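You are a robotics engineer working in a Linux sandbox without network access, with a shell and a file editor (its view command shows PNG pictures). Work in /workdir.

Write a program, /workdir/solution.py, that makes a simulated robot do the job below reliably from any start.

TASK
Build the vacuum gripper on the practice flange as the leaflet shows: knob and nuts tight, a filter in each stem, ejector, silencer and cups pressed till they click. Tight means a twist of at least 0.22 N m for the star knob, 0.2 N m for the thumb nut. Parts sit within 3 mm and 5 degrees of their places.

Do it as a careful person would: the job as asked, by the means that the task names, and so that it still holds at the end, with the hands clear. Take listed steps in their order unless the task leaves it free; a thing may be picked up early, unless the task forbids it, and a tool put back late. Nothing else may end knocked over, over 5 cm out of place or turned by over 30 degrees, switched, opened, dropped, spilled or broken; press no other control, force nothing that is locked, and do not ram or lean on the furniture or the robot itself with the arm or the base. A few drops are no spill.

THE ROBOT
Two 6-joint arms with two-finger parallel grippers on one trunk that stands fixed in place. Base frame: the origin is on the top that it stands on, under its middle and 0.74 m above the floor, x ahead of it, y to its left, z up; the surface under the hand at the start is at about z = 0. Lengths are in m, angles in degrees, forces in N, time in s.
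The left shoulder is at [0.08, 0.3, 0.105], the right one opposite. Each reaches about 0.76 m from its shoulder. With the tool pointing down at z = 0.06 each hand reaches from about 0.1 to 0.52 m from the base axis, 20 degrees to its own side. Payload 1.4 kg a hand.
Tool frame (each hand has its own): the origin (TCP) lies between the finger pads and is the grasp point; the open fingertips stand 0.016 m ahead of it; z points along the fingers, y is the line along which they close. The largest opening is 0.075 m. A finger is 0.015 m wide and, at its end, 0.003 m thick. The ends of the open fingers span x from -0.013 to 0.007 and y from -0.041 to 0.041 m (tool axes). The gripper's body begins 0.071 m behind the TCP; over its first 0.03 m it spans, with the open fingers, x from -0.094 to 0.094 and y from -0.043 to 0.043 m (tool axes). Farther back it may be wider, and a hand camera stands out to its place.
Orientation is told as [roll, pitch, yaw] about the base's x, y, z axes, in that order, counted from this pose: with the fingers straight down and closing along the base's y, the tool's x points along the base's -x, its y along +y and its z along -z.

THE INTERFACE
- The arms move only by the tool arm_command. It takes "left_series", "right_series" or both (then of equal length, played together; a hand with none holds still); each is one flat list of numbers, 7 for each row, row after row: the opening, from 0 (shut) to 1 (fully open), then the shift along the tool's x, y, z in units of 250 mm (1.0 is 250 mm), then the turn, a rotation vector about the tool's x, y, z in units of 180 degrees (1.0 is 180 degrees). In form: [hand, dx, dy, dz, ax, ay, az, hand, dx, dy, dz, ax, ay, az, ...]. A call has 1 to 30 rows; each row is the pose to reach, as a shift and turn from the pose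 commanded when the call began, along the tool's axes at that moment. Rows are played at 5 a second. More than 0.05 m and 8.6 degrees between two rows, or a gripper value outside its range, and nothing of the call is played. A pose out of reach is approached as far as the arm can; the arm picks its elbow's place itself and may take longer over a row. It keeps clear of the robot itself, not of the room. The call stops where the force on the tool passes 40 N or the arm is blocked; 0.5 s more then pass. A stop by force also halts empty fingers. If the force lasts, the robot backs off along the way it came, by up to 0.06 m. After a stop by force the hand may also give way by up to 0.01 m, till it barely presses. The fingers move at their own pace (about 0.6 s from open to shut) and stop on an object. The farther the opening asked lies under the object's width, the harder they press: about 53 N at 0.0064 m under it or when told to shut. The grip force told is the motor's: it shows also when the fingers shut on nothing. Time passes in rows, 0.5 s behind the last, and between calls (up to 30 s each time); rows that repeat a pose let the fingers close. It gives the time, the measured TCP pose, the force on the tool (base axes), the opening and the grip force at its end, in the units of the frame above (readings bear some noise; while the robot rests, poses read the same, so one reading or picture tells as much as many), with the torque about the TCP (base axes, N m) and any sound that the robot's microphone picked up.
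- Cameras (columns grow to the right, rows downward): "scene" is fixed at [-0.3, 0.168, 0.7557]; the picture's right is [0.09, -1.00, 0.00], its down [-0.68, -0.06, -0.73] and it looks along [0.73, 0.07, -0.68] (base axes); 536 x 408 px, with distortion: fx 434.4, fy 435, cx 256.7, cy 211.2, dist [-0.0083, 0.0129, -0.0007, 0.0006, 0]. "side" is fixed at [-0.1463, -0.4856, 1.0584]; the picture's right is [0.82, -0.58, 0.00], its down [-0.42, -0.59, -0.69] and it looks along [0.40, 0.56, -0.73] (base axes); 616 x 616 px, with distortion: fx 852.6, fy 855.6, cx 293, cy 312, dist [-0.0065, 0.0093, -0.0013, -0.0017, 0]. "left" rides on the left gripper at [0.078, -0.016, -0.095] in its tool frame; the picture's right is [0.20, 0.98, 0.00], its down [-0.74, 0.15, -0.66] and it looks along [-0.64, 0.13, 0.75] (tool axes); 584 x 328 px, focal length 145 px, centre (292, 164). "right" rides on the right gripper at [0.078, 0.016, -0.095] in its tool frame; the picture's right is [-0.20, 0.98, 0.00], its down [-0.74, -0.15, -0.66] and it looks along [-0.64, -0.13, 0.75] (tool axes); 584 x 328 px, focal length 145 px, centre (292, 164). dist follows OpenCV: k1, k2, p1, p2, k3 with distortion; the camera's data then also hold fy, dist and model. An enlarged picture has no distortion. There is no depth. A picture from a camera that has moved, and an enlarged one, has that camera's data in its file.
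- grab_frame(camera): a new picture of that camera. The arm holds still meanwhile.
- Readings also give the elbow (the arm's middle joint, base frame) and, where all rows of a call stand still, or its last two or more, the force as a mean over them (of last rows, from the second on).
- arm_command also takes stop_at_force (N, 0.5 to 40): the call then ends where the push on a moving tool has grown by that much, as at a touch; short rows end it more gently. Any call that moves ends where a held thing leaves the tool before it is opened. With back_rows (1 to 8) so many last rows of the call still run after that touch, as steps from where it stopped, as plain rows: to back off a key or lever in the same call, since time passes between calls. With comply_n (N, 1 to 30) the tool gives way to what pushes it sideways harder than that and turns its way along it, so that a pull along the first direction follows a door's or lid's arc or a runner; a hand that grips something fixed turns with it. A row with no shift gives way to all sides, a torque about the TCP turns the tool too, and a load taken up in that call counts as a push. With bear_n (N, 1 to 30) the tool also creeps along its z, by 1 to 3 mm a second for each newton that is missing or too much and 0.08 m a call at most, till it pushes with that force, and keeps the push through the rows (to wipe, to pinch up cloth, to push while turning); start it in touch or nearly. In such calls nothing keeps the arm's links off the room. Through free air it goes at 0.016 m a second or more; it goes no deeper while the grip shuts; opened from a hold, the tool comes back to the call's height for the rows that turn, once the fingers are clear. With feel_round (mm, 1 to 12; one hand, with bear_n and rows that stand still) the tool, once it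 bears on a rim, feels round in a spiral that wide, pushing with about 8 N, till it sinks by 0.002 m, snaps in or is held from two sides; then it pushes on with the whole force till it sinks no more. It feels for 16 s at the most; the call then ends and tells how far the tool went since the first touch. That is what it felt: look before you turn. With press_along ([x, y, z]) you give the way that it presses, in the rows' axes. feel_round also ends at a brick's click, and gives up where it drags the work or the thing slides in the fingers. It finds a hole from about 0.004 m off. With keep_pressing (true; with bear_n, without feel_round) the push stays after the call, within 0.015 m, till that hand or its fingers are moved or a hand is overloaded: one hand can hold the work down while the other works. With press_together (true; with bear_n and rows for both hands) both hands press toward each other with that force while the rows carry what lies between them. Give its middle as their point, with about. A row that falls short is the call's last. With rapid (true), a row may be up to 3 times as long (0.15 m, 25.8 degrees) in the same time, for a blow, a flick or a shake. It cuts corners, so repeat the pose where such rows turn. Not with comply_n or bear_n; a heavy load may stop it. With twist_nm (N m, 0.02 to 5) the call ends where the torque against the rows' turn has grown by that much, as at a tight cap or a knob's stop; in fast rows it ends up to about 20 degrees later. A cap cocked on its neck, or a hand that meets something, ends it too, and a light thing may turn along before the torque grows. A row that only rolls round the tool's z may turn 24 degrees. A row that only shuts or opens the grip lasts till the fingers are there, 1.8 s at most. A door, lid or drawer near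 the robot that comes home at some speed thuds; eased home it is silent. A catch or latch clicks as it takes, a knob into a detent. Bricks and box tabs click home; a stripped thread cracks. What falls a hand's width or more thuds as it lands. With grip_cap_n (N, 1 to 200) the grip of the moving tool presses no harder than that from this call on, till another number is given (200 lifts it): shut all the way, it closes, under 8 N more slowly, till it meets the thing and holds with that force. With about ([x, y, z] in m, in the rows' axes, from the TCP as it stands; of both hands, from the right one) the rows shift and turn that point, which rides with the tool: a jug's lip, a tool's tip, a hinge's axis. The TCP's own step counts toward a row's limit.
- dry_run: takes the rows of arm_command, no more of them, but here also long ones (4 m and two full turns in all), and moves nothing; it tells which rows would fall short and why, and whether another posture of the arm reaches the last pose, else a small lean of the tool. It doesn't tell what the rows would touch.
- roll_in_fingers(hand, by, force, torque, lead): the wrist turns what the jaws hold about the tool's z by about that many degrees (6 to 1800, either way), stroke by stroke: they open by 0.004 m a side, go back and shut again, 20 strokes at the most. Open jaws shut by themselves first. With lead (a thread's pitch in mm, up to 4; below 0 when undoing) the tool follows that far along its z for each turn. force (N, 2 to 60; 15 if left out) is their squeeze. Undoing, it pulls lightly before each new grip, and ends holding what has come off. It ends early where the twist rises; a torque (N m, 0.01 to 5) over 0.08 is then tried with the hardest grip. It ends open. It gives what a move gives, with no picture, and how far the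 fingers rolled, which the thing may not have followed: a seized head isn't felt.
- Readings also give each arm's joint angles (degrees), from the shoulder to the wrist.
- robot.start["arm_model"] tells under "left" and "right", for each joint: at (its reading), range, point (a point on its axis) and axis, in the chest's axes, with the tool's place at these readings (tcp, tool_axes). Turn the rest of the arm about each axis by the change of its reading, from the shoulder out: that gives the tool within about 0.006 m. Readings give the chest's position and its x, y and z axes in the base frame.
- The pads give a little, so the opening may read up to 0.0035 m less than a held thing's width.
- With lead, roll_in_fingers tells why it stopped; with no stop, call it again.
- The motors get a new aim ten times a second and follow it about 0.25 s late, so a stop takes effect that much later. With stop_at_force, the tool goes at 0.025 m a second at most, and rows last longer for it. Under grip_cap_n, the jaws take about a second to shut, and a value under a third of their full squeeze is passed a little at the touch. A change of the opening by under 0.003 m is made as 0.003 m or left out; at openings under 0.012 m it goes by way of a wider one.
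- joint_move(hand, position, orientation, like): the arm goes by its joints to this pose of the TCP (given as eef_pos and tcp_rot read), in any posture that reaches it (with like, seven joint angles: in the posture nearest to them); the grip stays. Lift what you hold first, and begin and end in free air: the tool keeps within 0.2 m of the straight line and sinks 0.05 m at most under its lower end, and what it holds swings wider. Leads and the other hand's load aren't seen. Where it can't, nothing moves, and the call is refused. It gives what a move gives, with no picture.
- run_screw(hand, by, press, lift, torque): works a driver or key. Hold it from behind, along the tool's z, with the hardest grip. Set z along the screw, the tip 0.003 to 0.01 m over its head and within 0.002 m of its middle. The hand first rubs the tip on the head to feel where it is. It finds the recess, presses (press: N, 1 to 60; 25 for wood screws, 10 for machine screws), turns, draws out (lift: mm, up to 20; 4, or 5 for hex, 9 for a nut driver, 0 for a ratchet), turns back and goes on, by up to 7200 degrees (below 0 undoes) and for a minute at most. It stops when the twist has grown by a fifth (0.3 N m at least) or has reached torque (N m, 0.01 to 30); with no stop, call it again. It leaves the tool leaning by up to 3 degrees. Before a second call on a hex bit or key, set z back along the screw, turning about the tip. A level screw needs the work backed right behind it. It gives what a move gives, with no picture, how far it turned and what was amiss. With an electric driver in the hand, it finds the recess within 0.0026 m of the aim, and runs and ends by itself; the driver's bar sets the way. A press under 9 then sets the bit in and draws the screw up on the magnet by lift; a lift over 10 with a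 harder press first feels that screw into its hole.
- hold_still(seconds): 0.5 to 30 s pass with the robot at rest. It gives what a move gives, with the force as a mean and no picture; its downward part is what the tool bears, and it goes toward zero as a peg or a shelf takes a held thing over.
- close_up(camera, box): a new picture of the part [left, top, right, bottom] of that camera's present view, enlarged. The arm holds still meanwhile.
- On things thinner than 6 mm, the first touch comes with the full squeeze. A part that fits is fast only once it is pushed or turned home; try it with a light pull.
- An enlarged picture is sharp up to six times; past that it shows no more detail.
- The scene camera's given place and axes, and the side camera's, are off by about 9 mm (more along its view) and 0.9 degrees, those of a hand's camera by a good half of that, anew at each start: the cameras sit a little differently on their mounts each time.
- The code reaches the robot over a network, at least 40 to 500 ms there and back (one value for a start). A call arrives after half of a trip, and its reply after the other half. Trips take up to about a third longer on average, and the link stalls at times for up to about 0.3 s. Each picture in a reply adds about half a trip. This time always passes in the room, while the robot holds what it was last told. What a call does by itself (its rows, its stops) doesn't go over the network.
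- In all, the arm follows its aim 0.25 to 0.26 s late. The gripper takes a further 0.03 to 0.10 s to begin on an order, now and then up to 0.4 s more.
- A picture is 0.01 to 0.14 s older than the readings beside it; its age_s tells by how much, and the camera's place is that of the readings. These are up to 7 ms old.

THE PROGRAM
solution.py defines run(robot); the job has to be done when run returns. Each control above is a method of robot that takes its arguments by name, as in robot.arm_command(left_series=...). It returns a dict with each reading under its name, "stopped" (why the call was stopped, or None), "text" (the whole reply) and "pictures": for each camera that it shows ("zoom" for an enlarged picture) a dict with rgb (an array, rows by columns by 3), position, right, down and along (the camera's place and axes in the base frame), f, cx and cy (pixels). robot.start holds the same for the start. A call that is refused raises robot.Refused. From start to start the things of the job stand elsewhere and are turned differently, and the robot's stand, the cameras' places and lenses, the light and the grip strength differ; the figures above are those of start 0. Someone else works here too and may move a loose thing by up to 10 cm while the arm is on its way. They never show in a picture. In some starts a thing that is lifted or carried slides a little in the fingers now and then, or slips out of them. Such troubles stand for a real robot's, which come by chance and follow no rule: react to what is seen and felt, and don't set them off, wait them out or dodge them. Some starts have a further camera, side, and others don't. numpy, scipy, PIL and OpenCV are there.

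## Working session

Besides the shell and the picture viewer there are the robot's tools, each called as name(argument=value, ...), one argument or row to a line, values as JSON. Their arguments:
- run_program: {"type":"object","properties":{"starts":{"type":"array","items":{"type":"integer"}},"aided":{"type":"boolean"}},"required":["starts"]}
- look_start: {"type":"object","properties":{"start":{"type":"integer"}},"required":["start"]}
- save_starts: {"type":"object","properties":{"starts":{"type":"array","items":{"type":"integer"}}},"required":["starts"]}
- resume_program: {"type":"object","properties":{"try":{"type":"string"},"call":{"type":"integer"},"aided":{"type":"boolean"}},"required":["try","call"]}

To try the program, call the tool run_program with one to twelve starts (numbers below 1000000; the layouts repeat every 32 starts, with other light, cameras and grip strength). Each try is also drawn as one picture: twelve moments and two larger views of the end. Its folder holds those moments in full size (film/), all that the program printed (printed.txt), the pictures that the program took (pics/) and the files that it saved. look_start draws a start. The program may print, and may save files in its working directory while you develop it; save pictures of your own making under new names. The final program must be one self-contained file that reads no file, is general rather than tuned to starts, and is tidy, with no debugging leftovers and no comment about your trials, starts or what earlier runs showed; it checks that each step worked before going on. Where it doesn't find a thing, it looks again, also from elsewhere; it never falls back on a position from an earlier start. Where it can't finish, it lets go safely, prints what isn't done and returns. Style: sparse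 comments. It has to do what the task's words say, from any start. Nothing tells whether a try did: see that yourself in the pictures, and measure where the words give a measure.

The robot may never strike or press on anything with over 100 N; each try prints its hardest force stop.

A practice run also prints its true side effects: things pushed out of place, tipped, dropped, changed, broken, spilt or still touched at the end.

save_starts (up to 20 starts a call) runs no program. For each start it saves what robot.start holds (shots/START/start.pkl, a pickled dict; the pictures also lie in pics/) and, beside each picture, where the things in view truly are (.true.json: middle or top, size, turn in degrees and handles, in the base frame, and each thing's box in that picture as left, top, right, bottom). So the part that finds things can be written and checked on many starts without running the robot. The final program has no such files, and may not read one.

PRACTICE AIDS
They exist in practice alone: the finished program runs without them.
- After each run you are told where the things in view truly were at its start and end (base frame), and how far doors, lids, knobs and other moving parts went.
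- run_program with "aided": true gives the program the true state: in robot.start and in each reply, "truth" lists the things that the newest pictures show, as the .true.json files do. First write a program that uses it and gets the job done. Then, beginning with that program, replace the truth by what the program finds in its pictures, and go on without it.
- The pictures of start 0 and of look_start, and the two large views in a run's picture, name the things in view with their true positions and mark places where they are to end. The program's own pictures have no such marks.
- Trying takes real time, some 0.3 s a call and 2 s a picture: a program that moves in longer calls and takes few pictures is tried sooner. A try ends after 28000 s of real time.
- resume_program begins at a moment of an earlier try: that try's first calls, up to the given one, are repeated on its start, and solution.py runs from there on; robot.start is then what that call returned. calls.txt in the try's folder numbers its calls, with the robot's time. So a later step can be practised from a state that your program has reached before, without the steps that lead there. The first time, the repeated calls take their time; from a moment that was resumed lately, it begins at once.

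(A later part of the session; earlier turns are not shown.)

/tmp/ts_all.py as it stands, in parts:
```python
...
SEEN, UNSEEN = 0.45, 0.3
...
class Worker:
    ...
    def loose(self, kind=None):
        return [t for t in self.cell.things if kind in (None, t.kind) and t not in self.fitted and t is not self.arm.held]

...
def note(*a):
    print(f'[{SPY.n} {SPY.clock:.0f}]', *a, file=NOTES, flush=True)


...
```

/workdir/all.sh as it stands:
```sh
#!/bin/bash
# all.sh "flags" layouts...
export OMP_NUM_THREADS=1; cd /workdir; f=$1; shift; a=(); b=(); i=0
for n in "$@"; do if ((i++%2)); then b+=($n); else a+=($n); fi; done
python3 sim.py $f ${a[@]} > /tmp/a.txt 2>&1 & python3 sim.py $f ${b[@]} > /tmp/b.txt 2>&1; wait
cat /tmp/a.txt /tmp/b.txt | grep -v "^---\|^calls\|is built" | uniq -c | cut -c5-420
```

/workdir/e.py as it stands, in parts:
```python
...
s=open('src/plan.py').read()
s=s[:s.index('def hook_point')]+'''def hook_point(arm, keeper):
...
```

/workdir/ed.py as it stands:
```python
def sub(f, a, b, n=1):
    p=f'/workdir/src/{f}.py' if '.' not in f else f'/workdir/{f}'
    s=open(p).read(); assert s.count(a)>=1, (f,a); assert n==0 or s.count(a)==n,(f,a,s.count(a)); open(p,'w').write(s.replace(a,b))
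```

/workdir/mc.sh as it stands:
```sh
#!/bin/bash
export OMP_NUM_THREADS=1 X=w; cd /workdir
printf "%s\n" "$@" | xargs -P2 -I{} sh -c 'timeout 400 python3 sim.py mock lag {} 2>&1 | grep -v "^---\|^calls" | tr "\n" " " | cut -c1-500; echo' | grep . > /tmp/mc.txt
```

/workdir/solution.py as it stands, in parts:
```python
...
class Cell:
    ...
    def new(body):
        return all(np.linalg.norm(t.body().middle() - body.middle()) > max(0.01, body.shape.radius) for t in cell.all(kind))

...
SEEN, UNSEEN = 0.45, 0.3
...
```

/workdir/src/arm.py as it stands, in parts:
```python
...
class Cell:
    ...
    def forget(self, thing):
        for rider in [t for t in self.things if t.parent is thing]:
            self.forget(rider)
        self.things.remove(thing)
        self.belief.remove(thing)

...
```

```bash
cd /workdir && awk -F'[][ ]' '$2>=177 && $2<=420' runs/075_start1016/notes.txt | grep "found\|gone\|TROUBLE\|turn \|=====\|candidate tray\|chose\|tray" | cut -c1-170 | head -40; grep -n "def match" -A42 src/*.py | cut -d- -f3- | cut -c1-170; grep -n "^def confirm" -A32 src/find.py | cut -d- -f2-
```

```text
[179 254]    look left tray56/106 stem7/169 stem5/185 stem9/184 stem10/184 filt0/38 filt0/36 filt0/38 sile0/34 ejec0/98 cup100/48 cup100/34 x2 0 UNSOUND
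[184 254]    look side flan87/500 fram86/500 cup98/216 tray73/164 stem31/190 stem30/149 stem35/146 stem32/144 filt35/39 filt53/39 filt48/39 sile44/103 ejec14/107 cup98/21
[192 254]    look side tray71/154 stem25/190 stem30/150 stem28/146 stem27/144 filt28/39 filt28/39 filt28/39 sile24/53 ejec17/35 cup100/86 cup97/49 x2 3 UNSOUND
[195 270]    look left flan93/288 tray47/102 stem17/158 stem16/159 stem15/158 stem14/153 filt0/39 filt0/39 filt0/39 sile1/78 ejec3/131 cup100/67 x2 3 
[196 270] found stray filter [418.6  66.8   5.1] [0. 0. 0.]
[196 270] TROUBLE the filter was not where it had been
[199 275] chose left frame [400.4 549.9   0.1] [  -0.    -0.1 -143.9] cost 0.24 tilt 16 stroke 0
[224 323]    look side flan77/231 fram96/500 tray76/17 cup100/82 knob96/76 keep98/70 keep97/117 x2 2 
[237 345] ===== knob 1 real 395 cpu 96
[237 345] chose left knob [245.  311.9   0. ] [ 0. -0. -0.] cost 0.72 tilt 16 stroke 170
[331 543] ===== stem 2 real 584 cpu 104
[331 543] chose left stem [429.7   6.2  13.9] [  -0.     0.  -136.4] cost 0.42 tilt 33 stroke 0
[333 550]    loosened tray 0.04 -> 0.43
[333 550]    look left tray4/45 stem3/177 stem3/179 stem3/181 stem1/85 filt0/34 filt7/28 x2 0 UNSOUND
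[335 550]    loosened tray 0.29 -> 0.58
[335 550]    look left tray58/65 stem74/181 stem69/183 stem75/183 stem76/177 filt100/22 filt97/34 ejec87/135 filt100/21 x2 11 
[337 553]    look left flan86/92 fram99/106 tray89/87 stem71/180 stem54/177 stem59/176 filt100/15 filt100/35 filt100/25 ejec92/132 filt100/22 x2 1 
[338 553]    look left tray65/75 stem83/180 stem67/177 stem68/176 filt100/14 filt91/36 filt76/25 filt100/25 x2 2 
[341 558]    look left flan94/17 fram100/62 tray96/99 stem69/186 stem56/183 stem57/184 filt100/12 filt100/37 filt100/38 sile91/60 ejec95/140 filt100/28 x2 2 
[342 558] found stray stem [418.1  -2.9  14.8] [0. 0. 0.]
[342 558] TROUBLE the stem was not where it had been
[345 563] chose left stem [383.4 -36.5  13.9] [  -0.1    0.1 -136.5] cost 0.46 tilt 37 stroke 0
[347 567]    loosened tray 0.00 -> 0.00
[347 567]    look left tray0/36 stem87/158 stem85/179 stem75/174 filt96/30 ejec90/74 stem76/173 x2 4 
[350 572]    loosened tray 0.00 -> 0.00
[350 572]    look left tray0/19 stem74/158 stem76/86 stem83/154 x2 3 
[371 605] ===== stem 3 real 633 cpu 118
[371 605] chose left stem [348.7 -69.5  14.3] [  -0.     0.1 -136.5] cost 0.32 tilt 22 stroke 0
[373 610]    loosened tray 0.30 -> 0.30
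[373 610]    look left tray30/43 stem77/183 filt83/31 filt68/16 sile87/32 ejec91/146 stem77/185 x2 3 
[376 615]    loosened tray 0.00 -> 0.00
[376 615]    look left tray0/21 stem73/185 ejec78/73 x2 1 
[381 621]    look left tray100/25 stem70/139 ejec96/58 x2 8 
[394 640] ===== stem 4 real 660 cpu 122
[394 640] chose left stem [418.4  -3.2  14.5] [0. 0. 0.] cost 0.27 tilt 16 stroke 0
[396 645]    look left tray100/55 stem78/183 filt83/12 filt96/29 stem81/180 x2 10 
[399 650]    look left tray100/23 stem84/176 stem76/182 x2 11 
[406 661]    look left tray100/15 stem76/119 stem66/157 x2 6 
[408 664]    look left flan95/211 fram94/500 tray90/30 stem73/187 stem63/157 stem76/97 knob76/108 filt100/28 stem83/156 x2 4 
[420 683] ===== stem 5 real 690 cpu 125
src/arm.py:269:    def match(self, view, suspect=None, play=None, things=None):
        """Takes in what the view shows, and gives the support of each thing that should show; none has any in an unsound fit.
        A suspect thing may have shifted by the given play."""
        things = things or self.in_view(view, 0.3)
        if not things:
            return {}
        fit = self.fit(view, things)
        k = things.index(suspect) if suspect in things else None
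        if k is not None and fit.count[k] >= 12 and fit.support[k] < 0.8:
            before = self.belief.P.copy()
            self.belief.loosen(suspect, play)
            other = self.fit(view, things)
            note('   loosened', suspect.kind, '%.2f -> %.2f' % (fit.support[k], other.support[k]))
            if other.sound() and other.support[k] > max(0.55, fit.support[k] + 0.15):
                fit = other
            else:
                self.belief.P = before
        draw(fit, things)
        if fit.sound():
            self.belief.accept(fit)
            view.T = view.camera.T
        return {t: s * fit.sound() for t, s, n in zip(things, fit.support, fit.count) if n >= 12}

    def look(self, camera, at=None, radius=0.05, **options):
        return self.match(self.snap(camera, at, radius), **options)
110:def confirm(cell, camera, kind, T):
    """Takes a thing in, if a close-up shows its edges."""
    view = cell.snap(camera, T[:3, 3], SHAPES[kind].radius + 0.025)
    T = right_way(cell, view, kind, T)
    if kind == 'keeper':
        thing = cell.add(kind, raised(T, REST_TOP * MM / 2), None, spread(4, 6, 2, 5))
    else:
        thing = cell.add(kind, T, None, spread(4, 0.2, 0.1, 5 * (kind in OBLONG)))
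    cell.belief.sighted(thing, camera, kind in OBLONG)
    fit = cell.fit(view, [thing])
    draw(fit, [thing])
    twice = any(np.linalg.norm(t.p - fit.bodies[0].T[:3, 3]) < 0.02 for t in cell.all(kind)[:-1])
    if twice or fit.support[0] < 0.6 or fit.count[0] < (150 if kind == 'flange' else 80 if kind in OBLONG else 50):
        cell.forget(thing)
        return None
    cell.belief.accept(fit)
    return thing


def find_leaflet(cell, view):
    """How well the leaflet's print fits the view, and its pose in the flange's frame: first by its colours, then by its rules."""
    free = ~(view.blocked | view.outlines([p for hand in cell.hands() for p in hand.pieces()]))
    level = view.image.mean(2)
    maps = {colour: (colour_map(view, colour) + 1) / 2 for colour in PRINT}
    maps['rule'] = np.clip((cv2.morphologyEx(level, cv2.MORPH_CLOSE, np.ones((5, 5))) - level) / 0.06, 0, 1) * (level > 0.5)
    maps = {name: cv2.GaussianBlur(image * free, (0, 0), 1) for name, image in maps.items()}

    def best(marks, middle, xs, ys, yaws):
        shifts, found = middle[:3, 3] + np.array(list(itertools.product(xs, ys, [0])))[:, None] * MM, []
        for yaw in yaw_of(middle) + np.radians(yaws):
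            placed = {name: apply(pose(R=rz(yaw)) @ LEAFLET, np.pad(points, ((0, 0), (0, 1))) * MM) for name, points in marks.items()}
            score = np.hstack([sample(view, maps[name], apply(cell.all('flange')[0].T, shifts + P)) for name, P in placed.items()]).mean(1)
            found.append((score.max(), yaw, pose(shifts[score.argmax(), 0], rz(yaw))))
```

```bash
cd /workdir && python3 - <<'E'
from ed import sub
sub('skills','''        for thing in self.loose():
            if thing in cell.things and seen.get(thing, 1) < SEEN''','''        for tray in self.loose('tray'):
            riders = [support for t, support in seen.items() if t.parent is tray]
            if seen.get(tray) and len(riders) > 3 and np.percentile(riders, 75) < 0.2:
                note('misplaced tray', camera.name, np.array(riders))
                self.forget(tray)
        for thing in self.loose():
            if thing in cell.things and seen.get(thing, 1) < SEEN''')
E
grep -n "def forget" -A12 src/arm.py src/world.py | cut -d- -f3- | head -40
python3 - <<'E'
import glob,re,numpy as np
n=0;bad=[];lo=[]
for f in sorted(glob.glob('/workdir/runs/0[4-7]*/notes.txt')):
    for l in open(f):
        if ' look ' in l and 'tray' in l and 'UNSOUND' not in l and 'flan' in l:
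            r=[int(m) for m in re.findall(r'(?:stem|filt|sile|ejec)(\d+)/',l)]
            if len(r)>3:
                n+=1;p=np.percentile(r,75)
                if p<20: bad.append((f.split('/')[3],l[:150].strip()))
                elif p<40: lo.append(f.split('/')[3])
print(n,len(bad),len(lo),sorted(set(lo))); [print(b) for b in bad[:14]]
E
```

```text
src/arm.py:224:    def forget(self, thing):
        for rider in [t for t in self.things if t.parent is thing]:
            self.forget(rider)
        self.things.remove(thing)
        self.belief.remove(thing)

    def all(self, kind):
        return [t for t in self.things if t.kind == kind]

    def furniture(self):
        """The arms' plinths, the wall behind the flange, and the leaflet wherever it may stand."""
        bodies = [Body('plinth', pose(foot(hand) * [1, 1, 0])) for hand in SIDE]
        for flange in self.all('flange'):
3345 5 6 ['056_start113', '057_start127', '075_start1016']
('056_start113', '[423 689]    look right flan85/218 fram79/500 stem62/156 cup97/201 knob62/115 keep77/240 tray16/93 stem2/171 filt0/37 filt0/28 filt9/31 stem18/164 x2')
('075_start1016', '[25 11]    look scene flan88/478 fram97/48 cup99/210 tray58/133 stem14/189 stem25/187 stem14/186 stem9/188 filt0/38 filt0/41 filt0/39 filt0/41 sile7/1')
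('075_start1016', '[167 249]    look left flan100/19 fram79/201 cup82/194 tray80/104 stem8/161 stem14/177 stem13/161 stem5/96 filt2/39 filt28/35 filt0/33 filt0/28 cup97/')
('075_start1016', '[169 254]    look left flan89/390 tray53/129 stem12/187 stem14/185 stem21/184 stem14/184 filt0/38 filt0/36 filt0/38 sile0/95 ejec3/139 cup100/75 cup10')
('075_start1016', '[195 270]    look left flan93/288 tray47/102 stem17/158 stem16/159 stem15/158 stem14/153 filt0/39 filt0/39 filt0/39 sile1/78 ejec3/131 cup100/67 x2 3')
```

```bash
cd /workdir && python3 - <<'E'
from ed import sub
sub('skills',"if seen.get(tray) and len(riders) > 3","if seen.get(tray, 0) > UNSEEN and len(riders) > 3")
E
unset X; timeout 500 ./all.sh mock 24 9 2>&1 | cut -c1-200; python3 strip.py /workdir/solution.py && python3 -m py_compile solution.py && diff old/final_074.py solution.py; cp solution.py old/final_076.py; rm -rf old/src_076; cp -r src old/src_076
rm -rf /tmp/mcsrc; sed -i 's/mock lag {}/mock lag $F {}/' mc.sh; F=scatter nohup ./mc.sh $(seq 96 191 | awk '$1%32!=27') > /dev/null 2>&1 &
```

```text
  1 24: sim 1254s pics 188 aside 2 drags 2 troubles 0 BAD [] ['[711] touch finger cup -1.0 held cup', '[712] touch finger cup -0.9 held cup']
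  1 9: sim 1237s pics 184 aside 3 drags 2 troubles 0 BAD [] []
lines 2596 unused ['run']
attrs never read []
  template {'mask'}
  edges {'eye'}
  edges {'eye'}
long lines 0 max 140 ['draw(', 'draw(', 'draw(']
methods never used []
globals never used ['run']
1948a1949,1952
>         for tray in self.loose('tray'):
>             riders = [support for t, support in seen.items() if t.parent is tray]
>             if seen.get(tray, 0) > UNSEEN and len(riders) > 3 and np.percentile(riders, 75) < 0.2:
>                 self.forget(tray)
2339a2344,2346
>     def spots(self, part, bodies):
>         return free_spots(self.main, part, bodies + [Body(s.kind, s.T) for s in self.seats])
> 
2344c2351
<         spots = limits and free_spots(self.main, part, now + [Body(s.kind, s.T) for s in self.seats] + list(reserved))[:30]
---
>         spots = limits and self.spots(part, now + list(reserved))[:30]
2370c2377
<             for _ in range(8):
---
>             for _ in range(12):
2436a2444,2455
>     def vacate(self, part, reserved):
>         """Where a part has nowhere to go, clears a smaller one off the least crowded spot. False if that cannot be done."""
>         small = [t for t in self.loose() if t.kind in PARTS and not t.parent and t.shape.radius < part.shape.radius]
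>         crowds = {}
>         for T in self.spots(part, self.bodies(part, *small) + reserved):
>             room = Room(self.arm, [Body(part.kind, T)])
>             crowd = tuple(t for t in small if room.clearance(apply(t.T, t.shape.points)).min() < 0.022)
>             crowds.setdefault(crowd, reserved + [Body(part.kind, T)])
>         crowds = sorted(crowds.items(), key=lambda item: sum(t.shape.radius for t in item[0]))[:4]
>         return (any(self.clear(crowd, taken) for crowd, taken in crowds)
>                 or any(self.vacate(t, taken) for crowd, taken in crowds for t in crowd if t.kind in OBLONG))
> 
2440,2441c2459
<         spots = free_spots(self.main, part, self.bodies(part) + [Body(s.kind, s.T) for s in self.seats])
<         handy = (T[:3, 3] for T in spots if plan(self.main, T, seat, then, then, 0.6).cost < math.inf)
---
>         handy = (T[:3, 3] for T in self.spots(part, self.bodies(part)) if plan(self.main, T, seat, then, then, 0.6).cost < math.inf)
2456a2475
>         blocked = []
2462c2481,2482
<                 if self.clear(group, [Body('keeper', pose(tip, way.end[:3, :3] @ rz(turn))) for tip in way.tips for turn in (0, 1.5)]):
---
>                 lane = [Body('keeper', pose(tip, way.end[:3, :3] @ rz(turn))) for tip in way.tips for turn in (0, 1.5)]
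>                 if self.clear(group, lane):
2463a2484
>                 blocked += [(t, lane) for t in group]
2467c2488
<         return bool(angles)
---
>         return bool(angles) or any(self.vacate(*case) for case in blocked)
```

run_program(
  starts=[1016,1024,1025,1026,1027,1028,1029,1030,1031,1032,1033,1034],
)

```text
start 1016: the program ran to its end; ended at 2530 s after 1692 calls; force stops 0; side effects: none; picture: runs/076_start1016/film.png
truly, at the start (base frame, m): gripper frame middle [0.592, 0.501, 0.02], turned -159.0 degrees; cup stem middle [0.456, 0.03, 0.029], turned -136.0 degrees; filter middle [0.422, 0.066, 0.016], turned -136.0 degrees; cup stem middle [0.422, -0.003, 0.029], turned -136.0 degrees; filter middle [0.387, 0.033, 0.016], turned -136.0 degrees; cup stem middle [0.387, -0.036, 0.029], turned -136.0 degrees; filter middle [0.353, 0.0, 0.016], turned -136.0 degrees; cup stem middle [0.353, -0.069, 0.029], turned -136.0 degrees; filter middle [0.318, -0.033, 0.016], turned -136.0 degrees; keeper plate middle [0.717, 0.4, 0.016], turned -29.0 degrees; keeper plate middle [0.78, 0.366, 0.016], turned -29.0 degrees; star knob middle [0.247, 0.31, 0.008], turned -134.0 degrees; suction cup middle [0.455, 0.143, 0.018], turned -162.0 degrees; suction cup middle [0.363, 0.19, 0.018], turned -96.0 degrees; suction cup middle [0.305, 0.106, 0.018], turned -148.0 degrees; suction cup middle [0.231, 0.056, 0.018], turned -125.0 degrees
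truly, at the end (base frame, m): gripper frame middle [0.486, 0.295, 0.062], turned -135.0 degrees; cup stem middle [0.39, 0.269, 0.073], turned 73.0 degrees; cup stem middle [0.583, 0.321, 0.073], turned -94.0 degrees; filter middle [0.39, 0.269, 0.098], turned -102.0 degrees; cup stem middle [0.46, 0.199, 0.073], turned -104.0 degrees; cup stem middle [0.513, 0.392, 0.073], turned -74.0 degrees; keeper plate middle [0.549, 0.356, 0.066], turned -135.0 degrees; keeper plate middle [0.426, 0.234, 0.066], turned -135.0 degrees; star knob middle [0.486, 0.295, 0.066], turned -130.0 degrees; suction cup middle [0.39, 0.269, 0.107], turned 158.0 degrees; suction cup middle [0.513, 0.392, 0.107], turned -64.0 degrees; suction cup middle [0.583, 0.321, 0.107], turned -106.0 degrees; suction cup middle [0.46, 0.199, 0.107], turned -86.0 degrees; thumb nut middle [0.425, 0.234, 0.078], turned -58.0 degrees; thumb nut middle [0.548, 0.357, 0.078], turned -89.0 degrees; vacuum ejector middle [0.454, 0.263, 0.072], turned -84.0 degrees
stem: the arm stopped (stopped in row 4 (left hand): the held thing left the tool; the commanded pose is now the measured one)
stem: no stem is to be seen
stem: no stem is to be seen
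stem: no stem is to be seen
The gripper is built.

start 1024: the program ran to its end; ended at 1564 s after 869 calls; force stops 0; side effects: none; picture: runs/076_start1024/film.png
truly, at the start (base frame, m): gripper frame middle [0.612, 0.511, 0.02], turned -167.0 degrees; cup stem middle [0.458, 0.109, 0.029], turned -120.0 degrees; filter middle [0.414, 0.134, 0.016], turned -120.0 degrees; cup stem middle [0.434, 0.067, 0.029], turned -120.0 degrees; filter middle [0.39, 0.092, 0.016], turned -120.0 degrees; cup stem middle [0.41, 0.026, 0.029], turned -120.0 degrees; filter middle [0.367, 0.05, 0.016], turned -120.0 degrees; cup stem middle [0.386, -0.016, 0.029], turned -120.0 degrees; filter middle [0.343, 0.009, 0.016], turned -120.0 degrees; keeper plate middle [0.754, 0.437, 0.016], turned -47.0 degrees; keeper plate middle [0.803, 0.384, 0.016], turned -47.0 degrees; star knob middle [0.214, 0.264, 0.008], turned -124.0 degrees; suction cup middle [0.334, 0.231, 0.018], turned -146.0 degrees; suction cup middle [0.301, 0.128, 0.018], turned -155.0 degrees; suction cup middle [0.226, 0.064, 0.018], turned -155.0 degrees; suction cup middle [0.169, -0.046, 0.018], turned -143.0 degrees
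truly, at the end (base frame, m): gripper frame middle [0.451, 0.26, 0.062], turned -135.0 degrees; cup stem middle [0.478, 0.357, 0.073], turned -86.0 degrees; filter middle [0.355, 0.234, 0.098], turned 162.0 degrees; cup stem middle [0.425, 0.163, 0.073], turned -108.0 degrees; filter middle [0.425, 0.163, 0.098], turned -108.0 degrees; cup stem middle [0.548, 0.286, 0.073], turned -83.0 degrees; filter middle [0.478, 0.357, 0.098], turned -73.0 degrees; cup stem middle [0.355, 0.234, 0.073], turned -88.0 degrees; filter middle [0.548, 0.286, 0.098], turned -76.0 degrees; keeper plate middle [0.39, 0.198, 0.066], turned -135.0 degrees; keeper plate middle [0.513, 0.321, 0.066], turned -135.0 degrees; star knob middle [0.451, 0.26, 0.066], turned -95.0 degrees; suction cup middle [0.548, 0.286, 0.107], turned -135.0 degrees; suction cup middle [0.355, 0.234, 0.107], turned 149.0 degrees; suction cup middle [0.478, 0.357, 0.107], turned -93.0 degrees; suction cup middle [0.425, 0.163, 0.107], turned -92.0 degrees
cup: the cup was not where it had been
The gripper is built.

start 1025: the program ran to its end; ended at 1643 s after 922 calls; force stops 0; side effects: none; picture: runs/076_start1025/film.png
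truly, at the start (base frame, m): gripper frame middle [0.493, 0.444, 0.02], turned -111.0 degrees; cup stem middle [0.477, 0.132, 0.029], turned -118.0 degrees; filter middle [0.432, 0.156, 0.016], turned -118.0 degrees; cup stem middle [0.454, 0.09, 0.029], turned -118.0 degrees; filter middle [0.41, 0.113, 0.016], turned -118.0 degrees; cup stem middle [0.432, 0.047, 0.029], turned -118.0 degrees; filter middle [0.388, 0.071, 0.016], turned -118.0 degrees; cup stem middle [0.41, 0.005, 0.029], turned -118.0 degrees; filter middle [0.365, 0.028, 0.016], turned -118.0 degrees; keeper plate middle [0.67, 0.361, 0.016], turned -24.0 degrees; keeper plate middle [0.736, 0.332, 0.016], turned -24.0 degrees; star knob middle [0.253, 0.221, 0.008], turned -105.0 degrees; suction cup middle [0.342, 0.259, 0.018], turned -165.0 degrees; suction cup middle [0.305, 0.128, 0.018], turned -143.0 degrees; suction cup middle [0.173, 0.166, 0.018], turned -140.0 degrees; suction cup middle [0.249, -0.038, 0.018], turned -175.0 degrees
truly, at the end (base frame, m): gripper frame middle [0.451, 0.26, 0.062], turned -135.0 degrees; cup stem middle [0.478, 0.357, 0.073], turned -89.0 degrees; filter middle [0.549, 0.285, 0.098], turned -100.0 degrees; cup stem middle [0.425, 0.163, 0.073], turned -110.0 degrees; filter middle [0.355, 0.233, 0.098], turned -147.0 degrees; cup stem middle [0.354, 0.233, 0.073], turned -96.0 degrees; filter middle [0.425, 0.163, 0.098], turned -103.0 degrees; cup stem middle [0.548, 0.285, 0.073], turned -80.0 degrees; filter middle [0.478, 0.357, 0.098], turned -69.0 degrees; keeper plate middle [0.513, 0.321, 0.066], turned -135.0 degrees; keeper plate middle [0.39, 0.198, 0.066], turned -135.0 degrees; star knob middle [0.451, 0.26, 0.066], turned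 -58.0 degrees; suction cup middle [0.478, 0.357, 0.107], turned -151.0 degrees; suction cup middle [0.425, 0.163, 0.107], turned -127.0 degrees; suction cup middle [0.354, 0.234, 0.107], turned -147.0 degrees; suction cup middle [0.548, 0.285, 0.107], turned -115.0 degrees
The gripper is built.

start 1026: the program ran to its end; ended at 1633 s after 848 calls; force stops 0; side effects: none; picture: runs/076_start1026/film.png
truly, at the start (base frame, m): gripper frame middle [0.532, 0.465, 0.02], turned -137.0 degrees; cup stem middle [0.464, 0.112, 0.029], turned -140.0 degrees; filter middle [0.432, 0.15, 0.016], turned -140.0 degrees; cup stem middle [0.428, 0.081, 0.029], turned -140.0 degrees; filter middle [0.396, 0.119, 0.016], turned -140.0 degrees; cup stem middle [0.391, 0.05, 0.029], turned -140.0 degrees; filter middle [0.359, 0.088, 0.016], turned -140.0 degrees; cup stem middle [0.355, 0.019, 0.029], turned -140.0 degrees; filter middle [0.323, 0.057, 0.016], turned -140.0 degrees; keeper plate middle [0.686, 0.374, 0.016], turned -43.0 degrees; keeper plate middle [0.738, 0.324, 0.016], turned -43.0 degrees; star knob middle [0.313, 0.329, 0.008], turned -118.0 degrees; suction cup middle [0.281, 0.256, 0.018], turned -129.0 degrees; suction cup middle [0.331, 0.173, 0.018], turned -109.0 degrees; suction cup middle [0.195, 0.058, 0.018], turned -120.0 degrees; suction cup middle [0.104, -0.01, 0.018], turned -144.0 degrees
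truly, at the end (base frame, m): gripper frame middle [0.451, 0.26, 0.062], turned -135.0 degrees; cup stem middle [0.355, 0.233, 0.073], turned -127.0 degrees; filter middle [0.426, 0.163, 0.098], turned -123.0 degrees; cup stem middle [0.425, 0.163, 0.073], turned -128.0 degrees; filter middle [0.355, 0.233, 0.098], turned -139.0 degrees; cup stem middle [0.549, 0.286, 0.073], turned -106.0 degrees; filter middle [0.478, 0.357, 0.098], turned -97.0 degrees; cup stem middle [0.478, 0.357, 0.073], turned -88.0 degrees; filter middle [0.549, 0.286, 0.098], turned -98.0 degrees; keeper plate middle [0.514, 0.322, 0.066], turned -135.0 degrees; keeper plate middle [0.39, 0.198, 0.066], turned -135.0 degrees; star knob middle [0.451, 0.26, 0.066], turned -86.0 degrees; suction cup middle [0.478, 0.357, 0.107], turned -109.0 degrees; suction cup middle [0.425, 0.163, 0.107], turned -178.0 degrees; suction cup middle [0.549, 0.286, 0.107], turned -60.0 degrees; suction cup middle [0.355, 0.233, 0.107], turned 16.0 degrees
The gripper is built.

start 1027: the program ran to its end; ended at 1372 s after 803 calls; force stops 0; side effects: none; picture: runs/076_start1027/film.png
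truly, at the start (base frame, m): gripper frame middle [0.253, 0.376, 0.02], turned -99.0 degrees; cup stem middle [0.399, -0.014, 0.029], turned -95.0 degrees; filter middle [0.349, -0.01, 0.016], turned -95.0 degrees; cup stem middle [0.395, -0.062, 0.029], turned -95.0 degrees; filter middle [0.345, -0.058, 0.016], turned -95.0 degrees; cup stem middle [0.391, -0.11, 0.029], turned -95.0 degrees; filter middle [0.341, -0.105, 0.016], turned -95.0 degrees; cup stem middle [0.387, -0.157, 0.029], turned -95.0 degrees; filter middle [0.337, -0.153, 0.016], turned -95.0 degrees; keeper plate middle [0.381, 0.499, 0.016], turned -5.0 degrees; keeper plate middle [0.453, 0.492, 0.016], turned -5.0 degrees; star knob middle [0.172, 0.107, 0.008], turned -68.0 degrees; suction cup middle [0.202, -0.012, 0.018], turned -90.0 degrees; suction cup middle [0.261, -0.099, 0.018], turned -90.0 degrees; suction cup middle [0.191, -0.161, 0.018], turned -71.0 degrees; suction cup middle [0.173, -0.231, 0.018], turned -100.0 degrees
truly, at the end (base frame, m): gripper frame middle [0.285, 0.153, 0.062], turned -90.0 degrees; cup stem middle [0.335, 0.066, 0.073], turned -93.0 degrees; filter middle [0.335, 0.239, 0.098], turned -74.0 degrees; cup stem middle [0.235, 0.065, 0.073], turned -101.0 degrees; filter middle [0.335, 0.066, 0.098], turned -83.0 degrees; cup stem middle [0.335, 0.24, 0.073], turned -56.0 degrees; filter middle [0.235, 0.065, 0.098], turned -92.0 degrees; cup stem middle [0.235, 0.24, 0.073], turned -30.0 degrees; filter middle [0.235, 0.239, 0.098], turned -40.0 degrees; keeper plate middle [0.285, 0.065, 0.066], turned -90.0 degrees; keeper plate middle [0.285, 0.239, 0.066], turned -90.0 degrees; star knob middle [0.285, 0.152, 0.066], turned -5.0 degrees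; suction cup middle [0.235, 0.065, 0.107], turned -77.0 degrees; suction cup middle [0.335, 0.066, 0.107], turned -67.0 degrees; suction cup middle [0.335, 0.24, 0.107], turned -9.0 degrees; suction cup middle [0.235, 0.24, 0.107], turned 2.0 degrees
The gripper is built.

start 1028: the program ran to its end; ended at 1475 s after 873 calls; force stops 0; side effects: none; picture: runs/076_start1028/film.png
truly, at the start (base frame, m): gripper frame middle [0.545, 0.533, 0.02], turned -131.0 degrees; cup stem middle [0.421, 0.054, 0.029], turned -135.0 degrees; filter middle [0.385, 0.089, 0.016], turned -135.0 degrees; cup stem middle [0.387, 0.02, 0.029], turned -135.0 degrees; filter middle [0.351, 0.055, 0.016], turned -135.0 degrees; cup stem middle [0.353, -0.014, 0.029], turned -135.0 degrees; filter middle [0.317, 0.021, 0.016], turned -135.0 degrees; cup stem middle [0.319, -0.048, 0.029], turned -135.0 degrees; filter middle [0.283, -0.013, 0.016], turned -135.0 degrees; keeper plate middle [0.636, 0.369, 0.016], turned -43.0 degrees; keeper plate middle [0.688, 0.32, 0.016], turned -43.0 degrees; star knob middle [0.221, 0.241, 0.008], turned -146.0 degrees; suction cup middle [0.366, 0.269, 0.018], turned -140.0 degrees; suction cup middle [0.301, 0.136, 0.018], turned -164.0 degrees; suction cup middle [0.16, 0.124, 0.018], turned -163.0 degrees; suction cup middle [0.129, 0.0, 0.018], turned -119.0 degrees
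truly, at the end (base frame, m): gripper frame middle [0.451, 0.26, 0.062], turned -135.0 degrees; cup stem middle [0.355, 0.234, 0.073], turned -113.0 degrees; cup stem middle [0.425, 0.163, 0.073], turned -115.0 degrees; filter middle [0.355, 0.234, 0.098], turned -109.0 degrees; cup stem middle [0.549, 0.286, 0.073], turned -90.0 degrees; filter middle [0.425, 0.162, 0.098], turned -108.0 degrees; cup stem middle [0.478, 0.356, 0.073], turned -75.0 degrees; filter middle [0.478, 0.356, 0.098], turned -74.0 degrees; keeper plate middle [0.514, 0.32, 0.066], turned -135.0 degrees; keeper plate middle [0.39, 0.198, 0.066], turned -135.0 degrees; star knob middle [0.451, 0.26, 0.066], turned -51.0 degrees; suction cup middle [0.425, 0.163, 0.107], turned -155.0 degrees; suction cup middle [0.478, 0.356, 0.107], turned -127.0 degrees; suction cup middle [0.355, 0.234, 0.107], turned -147.0 degrees; suction cup middle [0.549, 0.286, 0.107], turned -46.0 degrees; thumb nut middle [0.513, 0.321, 0.078], turned -72.0 degrees
The gripper is built.

start 1029: the program ran to its end; ended at 1549 s after 878 calls; force stops 0; side effects: none; picture: runs/076_start1029/film.png
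truly, at the start (base frame, m): gripper frame middle [0.236, 0.434, 0.02], turned -84.0 degrees; cup stem middle [0.459, -0.042, 0.029], turned -91.0 degrees; filter middle [0.409, -0.041, 0.016], turned -91.0 degrees; cup stem middle [0.458, -0.09, 0.029], turned -91.0 degrees; filter middle [0.408, -0.088, 0.016], turned -91.0 degrees; cup stem middle [0.457, -0.138, 0.029], turned -91.0 degrees; filter middle [0.407, -0.136, 0.016], turned -91.0 degrees; cup stem middle [0.455, -0.186, 0.029], turned -91.0 degrees; filter middle [0.405, -0.184, 0.016], turned -91.0 degrees; keeper plate middle [0.363, 0.485, 0.016], turned -6.0 degrees; keeper plate middle [0.435, 0.478, 0.016], turned -6.0 degrees; star knob middle [0.193, 0.05, 0.008], turned -60.0 degrees; suction cup middle [0.17, -0.024, 0.018], turned -64.0 degrees; suction cup middle [0.21, -0.096, 0.018], turned -94.0 degrees; suction cup middle [0.196, -0.177, 0.018], turned -75.0 degrees; suction cup middle [0.29, -0.259, 0.018], turned -59.0 degrees
truly, at the end (base frame, m): gripper frame middle [0.285, 0.152, 0.062], turned -90.0 degrees; cup stem middle [0.335, 0.065, 0.073], turned -91.0 degrees; filter middle [0.335, 0.064, 0.098], turned -92.0 degrees; cup stem middle [0.236, 0.065, 0.073], turned -101.0 degrees; filter middle [0.236, 0.065, 0.098], turned -97.0 degrees; cup stem middle [0.336, 0.239, 0.073], turned -57.0 degrees; filter middle [0.336, 0.239, 0.098], turned -53.0 degrees; cup stem middle [0.236, 0.239, 0.073], turned 30.0 degrees; filter middle [0.237, 0.239, 0.098], turned -26.0 degrees; keeper plate middle [0.285, 0.065, 0.066], turned -90.0 degrees; keeper plate middle [0.286, 0.239, 0.066], turned -90.0 degrees; star knob middle [0.285, 0.152, 0.066], turned -57.0 degrees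; suction cup middle [0.236, 0.065, 0.107], turned -45.0 degrees; suction cup middle [0.335, 0.065, 0.107], turned -65.0 degrees; suction cup middle [0.336, 0.239, 0.107], turned -14.0 degrees; suction cup middle [0.236, 0.239, 0.107], turned 21.0 degrees
stem: the stem was not where it had been
The gripper is built.

start 1030: the program ran to its end; ended at 1525 s after 800 calls; force stops 0; side effects: none; picture: runs/076_start1030/film.png
truly, at the start (base frame, m): gripper frame middle [0.2, 0.018, 0.02], turned -79.0 degrees; cup stem middle [0.455, -0.388, 0.029], turned -89.0 degrees; filter middle [0.405, -0.389, 0.016], turned -89.0 degrees; cup stem middle [0.456, -0.436, 0.029], turned -89.0 degrees; filter middle [0.406, -0.437, 0.016], turned -89.0 degrees; cup stem middle [0.457, -0.484, 0.029], turned -89.0 degrees; filter middle [0.407, -0.485, 0.016], turned -89.0 degrees; cup stem middle [0.459, -0.532, 0.029], turned -89.0 degrees; filter middle [0.409, -0.533, 0.016], turned -89.0 degrees; keeper plate middle [0.365, 0.067, 0.016], turned -18.0 degrees; keeper plate middle [0.433, 0.045, 0.016], turned -18.0 degrees; star knob middle [0.17, -0.324, 0.008], turned -127.0 degrees; suction cup middle [0.294, -0.428, 0.018], turned -82.0 degrees; suction cup middle [0.194, -0.431, 0.018], turned -69.0 degrees; suction cup middle [0.329, -0.545, 0.018], turned -66.0 degrees; suction cup middle [0.381, -0.665, 0.018], turned -129.0 degrees
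truly, at the end (base frame, m): gripper frame middle [0.285, -0.248, 0.062], turned -90.0 degrees; cup stem middle [0.335, -0.336, 0.073], turned -85.0 degrees; filter middle [0.235, -0.335, 0.098], turned -116.0 degrees; cup stem middle [0.235, -0.335, 0.073], turned -98.0 degrees; filter middle [0.236, -0.16, 0.098], turned -28.0 degrees; cup stem middle [0.336, -0.161, 0.073], turned -38.0 degrees; filter middle [0.335, -0.336, 0.098], turned -68.0 degrees; cup stem middle [0.236, -0.161, 0.073], turned -20.0 degrees; filter middle [0.336, -0.161, 0.098], turned -28.0 degrees; keeper plate middle [0.285, -0.161, 0.066], turned -90.0 degrees; keeper plate middle [0.285, -0.336, 0.066], turned -91.0 degrees; star knob middle [0.285, -0.248, 0.066], turned 40.0 degrees; suction cup middle [0.235, -0.161, 0.107], turned -28.0 degrees; suction cup middle [0.235, -0.335, 0.107], turned -19.0 degrees; suction cup middle [0.336, -0.161, 0.107], turned 4.0 degrees; suction cup middle [0.335, -0.336, 0.107], turned -86.0 degrees
The gripper is built.

start 1031: the program ran to its end; ended at 1577 s after 896 calls; force stops 0; side effects: none; picture: runs/076_start1031/film.png
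truly, at the start (base frame, m): gripper frame middle [0.544, 0.436, 0.02], turned -140.0 degrees; cup stem middle [0.485, 0.101, 0.029], turned -140.0 degrees; filter middle [0.453, 0.14, 0.016], turned -140.0 degrees; cup stem middle [0.448, 0.071, 0.029], turned -140.0 degrees; filter middle [0.416, 0.109, 0.016], turned -140.0 degrees; cup stem middle [0.411, 0.04, 0.029], turned -140.0 degrees; filter middle [0.379, 0.079, 0.016], turned -140.0 degrees; cup stem middle [0.374, 0.01, 0.029], turned -140.0 degrees; filter middle [0.342, 0.048, 0.016], turned -140.0 degrees; keeper plate middle [0.746, 0.369, 0.016], turned -26.0 degrees; keeper plate middle [0.81, 0.338, 0.016], turned -26.0 degrees; star knob middle [0.307, 0.229, 0.008], turned -128.0 degrees; suction cup middle [0.332, 0.288, 0.018], turned -132.0 degrees; suction cup middle [0.288, 0.111, 0.018], turned -155.0 degrees; suction cup middle [0.162, 0.105, 0.018], turned -173.0 degrees; suction cup middle [0.151, -0.053, 0.018], turned -168.0 degrees
truly, at the end (base frame, m): gripper frame middle [0.451, 0.26, 0.062], turned -135.0 degrees; cup stem middle [0.548, 0.285, 0.073], turned -117.0 degrees; filter middle [0.549, 0.285, 0.098], turned -122.0 degrees; cup stem middle [0.355, 0.234, 0.073], turned -122.0 degrees; filter middle [0.355, 0.234, 0.098], turned -35.0 degrees; cup stem middle [0.425, 0.163, 0.073], turned -124.0 degrees; filter middle [0.425, 0.163, 0.098], turned -126.0 degrees; cup stem middle [0.478, 0.357, 0.073], turned -90.0 degrees; filter middle [0.479, 0.357, 0.098], turned -91.0 degrees; keeper plate middle [0.514, 0.321, 0.066], turned -135.0 degrees; keeper plate middle [0.391, 0.198, 0.066], turned -135.0 degrees; star knob middle [0.451, 0.26, 0.066], turned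 -82.0 degrees; suction cup middle [0.355, 0.234, 0.107], turned -87.0 degrees; suction cup middle [0.478, 0.357, 0.107], turned -107.0 degrees; suction cup middle [0.425, 0.163, 0.107], turned -159.0 degrees; suction cup middle [0.548, 0.285, 0.107], turned -94.0 degrees
The gripper is built.

start 1032: the program ran to its end; ended at 1533 s after 905 calls; force stops 0; side effects: none; picture: runs/076_start1032/film.png
truly, at the start (base frame, m): gripper frame middle [0.526, 0.474, 0.02], turned -167.0 degrees; cup stem middle [0.44, 0.07, 0.029], turned -126.0 degrees; filter middle [0.399, 0.099, 0.016], turned -126.0 degrees; cup stem middle [0.412, 0.031, 0.029], turned -126.0 degrees; filter middle [0.371, 0.06, 0.016], turned -126.0 degrees; cup stem middle [0.384, -0.008, 0.029], turned -126.0 degrees; filter middle [0.343, 0.021, 0.016], turned -126.0 degrees; cup stem middle [0.356, -0.047, 0.029], turned -126.0 degrees; filter middle [0.315, -0.018, 0.016], turned -126.0 degrees; keeper plate middle [0.698, 0.418, 0.016], turned -41.0 degrees; keeper plate middle [0.752, 0.37, 0.016], turned -41.0 degrees; star knob middle [0.331, 0.239, 0.008], turned -132.0 degrees; suction cup middle [0.498, 0.151, 0.018], turned -140.0 degrees; suction cup middle [0.312, 0.165, 0.018], turned -125.0 degrees; suction cup middle [0.192, 0.142, 0.018], turned -170.0 degrees; suction cup middle [0.215, 0.06, 0.018], turned -105.0 degrees
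truly, at the end (base frame, m): gripper frame middle [0.451, 0.26, 0.062], turned -135.0 degrees; cup stem middle [0.425, 0.163, 0.073], turned -115.0 degrees; filter middle [0.355, 0.234, 0.098], turned -122.0 degrees; cup stem middle [0.478, 0.357, 0.073], turned -80.0 degrees; filter middle [0.549, 0.286, 0.098], turned -88.0 degrees; cup stem middle [0.355, 0.234, 0.073], turned -94.0 degrees; filter middle [0.479, 0.357, 0.098], turned -73.0 degrees; cup stem middle [0.548, 0.285, 0.073], turned -77.0 degrees; filter middle [0.426, 0.163, 0.098], turned -95.0 degrees; keeper plate middle [0.391, 0.198, 0.066], turned -135.0 degrees; keeper plate middle [0.514, 0.321, 0.066], turned -135.0 degrees; star knob middle [0.451, 0.26, 0.066], turned -71.0 degrees; suction cup middle [0.548, 0.285, 0.107], turned -122.0 degrees; suction cup middle [0.425, 0.163, 0.107], turned -100.0 degrees; suction cup middle [0.355, 0.234, 0.107], turned -161.0 degrees; suction cup middle [0.478, 0.357, 0.107], turned -38.0 degrees
knob: the knob was not where it had been
The gripper is built.

start 1033: the program ran to its end; ended at 1648 s after 987 calls; force stops 0; side effects: none; picture: runs/076_start1033/film.png
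truly, at the start (base frame, m): gripper frame middle [0.558, 0.412, 0.02], turned -131.0 degrees; cup stem middle [0.476, 0.043, 0.029], turned -143.0 degrees; filter middle [0.446, 0.083, 0.016], turned -143.0 degrees; cup stem middle [0.438, 0.014, 0.029], turned -143.0 degrees; filter middle [0.408, 0.054, 0.016], turned -143.0 degrees; cup stem middle [0.399, -0.015, 0.029], turned -143.0 degrees; filter middle [0.369, 0.025, 0.016], turned -143.0 degrees; cup stem middle [0.361, -0.043, 0.029], turned -143.0 degrees; filter middle [0.331, -0.004, 0.016], turned -143.0 degrees; keeper plate middle [0.76, 0.388, 0.016], turned -55.0 degrees; keeper plate middle [0.802, 0.329, 0.016], turned -55.0 degrees; star knob middle [0.35, 0.221, 0.008], turned -117.0 degrees; suction cup middle [0.254, 0.238, 0.018], turned -152.0 degrees; suction cup middle [0.291, 0.177, 0.018], turned -152.0 degrees; suction cup middle [0.258, 0.056, 0.018], turned -114.0 degrees; suction cup middle [0.148, 0.059, 0.018], turned -148.0 degrees
truly, at the end (base frame, m): gripper frame middle [0.451, 0.26, 0.062], turned -135.0 degrees; cup stem middle [0.425, 0.163, 0.073], turned -131.0 degrees; filter middle [0.478, 0.356, 0.098], turned -107.0 degrees; cup stem middle [0.548, 0.285, 0.073], turned -108.0 degrees; cup stem middle [0.354, 0.233, 0.073], turned -113.0 degrees; filter middle [0.426, 0.163, 0.098], turned -122.0 degrees; cup stem middle [0.478, 0.356, 0.073], turned -87.0 degrees; filter middle [0.355, 0.234, 0.098], turned -70.0 degrees; keeper plate middle [0.512, 0.32, 0.066], turned -135.0 degrees; keeper plate middle [0.39, 0.198, 0.066], turned -135.0 degrees; star knob middle [0.451, 0.26, 0.066], turned -46.0 degrees; suction cup middle [0.354, 0.233, 0.107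], turned -162.0 degrees; suction cup middle [0.548, 0.285, 0.107], turned -126.0 degrees; suction cup middle [0.425, 0.163, 0.107], turned -84.0 degrees; suction cup middle [0.477, 0.356, 0.107], turned -68.0 degrees; thumb nut middle [0.389, 0.198, 0.078], turned -107.0 degrees
frame: the arm stopped (stopped in row 4 (left hand): the held thing left the tool; the commanded pose is now the measured one)
filter: the arm stopped (stopped in row 4 (left hand): the held thing left the tool; the commanded pose is now the measured one)
The gripper is built.

start 1034: the program ran to its end; ended at 2063 s after 1003 calls; force stops 0; side effects: none; picture: runs/076_start1034/film.png
truly, at the start (base frame, m): gripper frame middle [0.512, 0.46, 0.02], turned -151.0 degrees; cup stem middle [0.471, 0.062, 0.029], turned -146.0 degrees; filter middle [0.443, 0.103, 0.016], turned -146.0 degrees; cup stem middle [0.431, 0.035, 0.029], turned -146.0 degrees; filter middle [0.403, 0.076, 0.016], turned -146.0 degrees; cup stem middle [0.391, 0.008, 0.029], turned -146.0 degrees; filter middle [0.363, 0.049, 0.016], turned -146.0 degrees; cup stem middle [0.352, -0.02, 0.029], turned -146.0 degrees; filter middle [0.324, 0.022, 0.016], turned -146.0 degrees; keeper plate middle [0.668, 0.343, 0.016], turned -45.0 degrees; keeper plate middle [0.719, 0.292, 0.016], turned -45.0 degrees; star knob middle [0.323, 0.26, 0.008], turned -163.0 degrees; suction cup middle [0.328, 0.138, 0.018], turned -138.0 degrees; suction cup middle [0.265, 0.097, 0.018], turned -127.0 degrees; suction cup middle [0.215, 0.189, 0.018], turned -128.0 degrees; suction cup middle [0.16, 0.019, 0.018], turned -126.0 degrees
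truly, at the end (base frame, m): gripper frame middle [0.451, 0.26, 0.062], turned -135.0 degrees; cup stem middle [0.426, 0.163, 0.073], turned -137.0 degrees; filter middle [0.355, 0.233, 0.098], turned -116.0 degrees; cup stem middle [0.548, 0.286, 0.073], turned -109.0 degrees; filter middle [0.477, 0.357, 0.098], turned -106.0 degrees; cup stem middle [0.355, 0.233, 0.073], turned 102.0 degrees; filter middle [0.549, 0.286, 0.098], turned -108.0 degrees; cup stem middle [0.477, 0.356, 0.073], turned -91.0 degrees; filter middle [0.426, 0.163, 0.098], turned -120.0 degrees; keeper plate middle [0.513, 0.321, 0.066], turned -135.0 degrees; keeper plate middle [0.391, 0.198, 0.066], turned -135.0 degrees; star knob middle [0.451, 0.26, 0.066], turned -87.0 degrees; suction cup middle [0.426, 0.163, 0.107], turned -126.0 degrees; suction cup middle [0.548, 0.286, 0.107], turned -83.0 degrees; suction cup middle [0.355, 0.233, 0.107], turned -134.0 degrees; suction cup middle [0.477, 0.356, 0.107], turned -48.0 degrees
stem: the arm stopped (stopped in row 4 (left hand): the held thing left the tool; the commanded pose is now the measured one)
stem: the arm stopped (stopped in row 6 (left hand): the held thing left the tool; the commanded pose is now the measured one)
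The gripper is built.
```

View /workdir/runs/076_start1016/film.png

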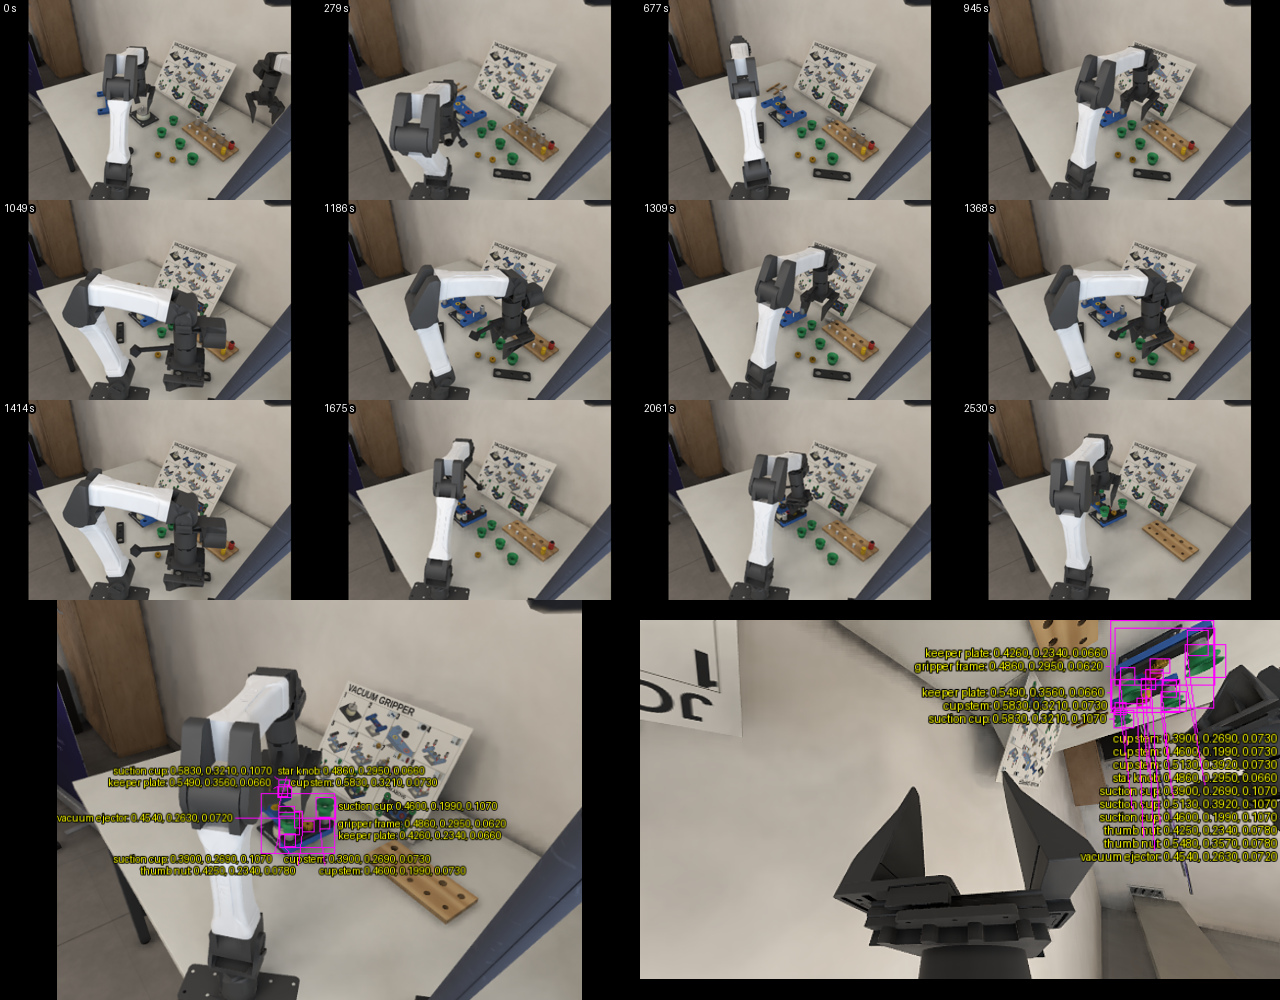

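```bash
cd /workdir; cmp solution.py old/final_076.py && echo same; wc -l /tmp/mc.txt; grep -v "LEFT \[\] vacate 0" /tmp/mc.txt | grep -v "LEFT \[('nut', '\[1[03][79]\.[ 2] *[-1][28]5.[56]   0. \] \[0. 0. 0.\]', 'hard')\] vacate 0" | cut -c1-260; pgrep -f sim.py | wc -l
rm -f v/*.png; python3 - <<'E'
from PIL import Image, ImageDraw
import glob
im=Image.new('RGB',(4*400,3*300))
for i,d in enumerate(sorted(glob.glob('runs/076_*'))):
    f=sorted(glob.glob(d+'/pics/*_zoom.png'),key=lambda s:int(s.split('/')[-1].split('_')[0]))
    e=sorted(glob.glob(d+'/film/*.png'))[-1]
    a=Image.open(e).convert('RGB'); print(d,a.size,end='; ')
    w,h=a.size
    box={'1027':(0.33,0.42),'1029':(0.33,0.42),'1030':(0.62,0.40)}.get(d[-4:],(0.27,0.38))
    a=a.crop((int(box[0]*w),int(box[1]*h),int((box[0]+0.36)*w),int((box[1]+0.36)*h))).resize((400,300),Image.LANCZOS)
    ImageDraw.Draw(a).text((4,4),d[-4:],fill=(255,0,0)); im.paste(a,(400*(i%4),300*(i//4)))
im.save('v/ends.png')
E
```

```text
same
93 /tmp/mc.txt
     LEFT [('keeper', '[510.8 389.1   0. ] [  0.    0.  129.1]', 'hard')] vacate 0 cpu 23 102: sim 42s pics 12 aside 1 drags 0 troubles 0 BAD  [] 
     LEFT [('frame', '[607. 541.   0.] [   0.    0. -110.]', 'soft')] vacate 0 cpu 22 119: sim 109s pics 23 aside 3 drags 1 troubles 0 BAD  [] 
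     LEFT [('keeper', '[390.3 577.4   0. ] [  0.    0.  143.7]', 'hard')] vacate 0 cpu 19 134: sim 48s pics 14 aside 1 drags 0 troubles 0 BAD  [] 
     LEFT [('frame', '[607. 541.   0.] [   0.    0. -110.]', 'soft')] vacate 0 cpu 47 151: sim 110s pics 23 aside 3 drags 1 troubles 0 BAD  [] 
     LEFT [('keeper', '[349.4 471.    0. ] [  0.    0.  158.8]', 'hard')] vacate 0 cpu 26 166: sim 48s pics 14 aside 1 drags 0 troubles 0 BAD  [] 
     LEFT [('frame', '[607. 541.   0.] [   0.    0. -110.]', 'soft')] vacate 0 cpu 21 183: sim 109s pics 23 aside 3 drags 1 troubles 0 BAD  [] 
0
runs/076_start1016 (640, 400); runs/076_start1024 (640, 400); runs/076_start1025 (640, 400); runs/076_start1026 (640, 400); runs/076_start1027 (640, 400); runs/076_start1028 (640, 400); runs/076_start1029 (640, 400); runs/076_start1030 (640, 400); runs/076_start1031 (640, 400); runs/076_start1032 (640, 400); runs/076_start1033 (640, 400); runs/076_start1034 (640, 400); 
```

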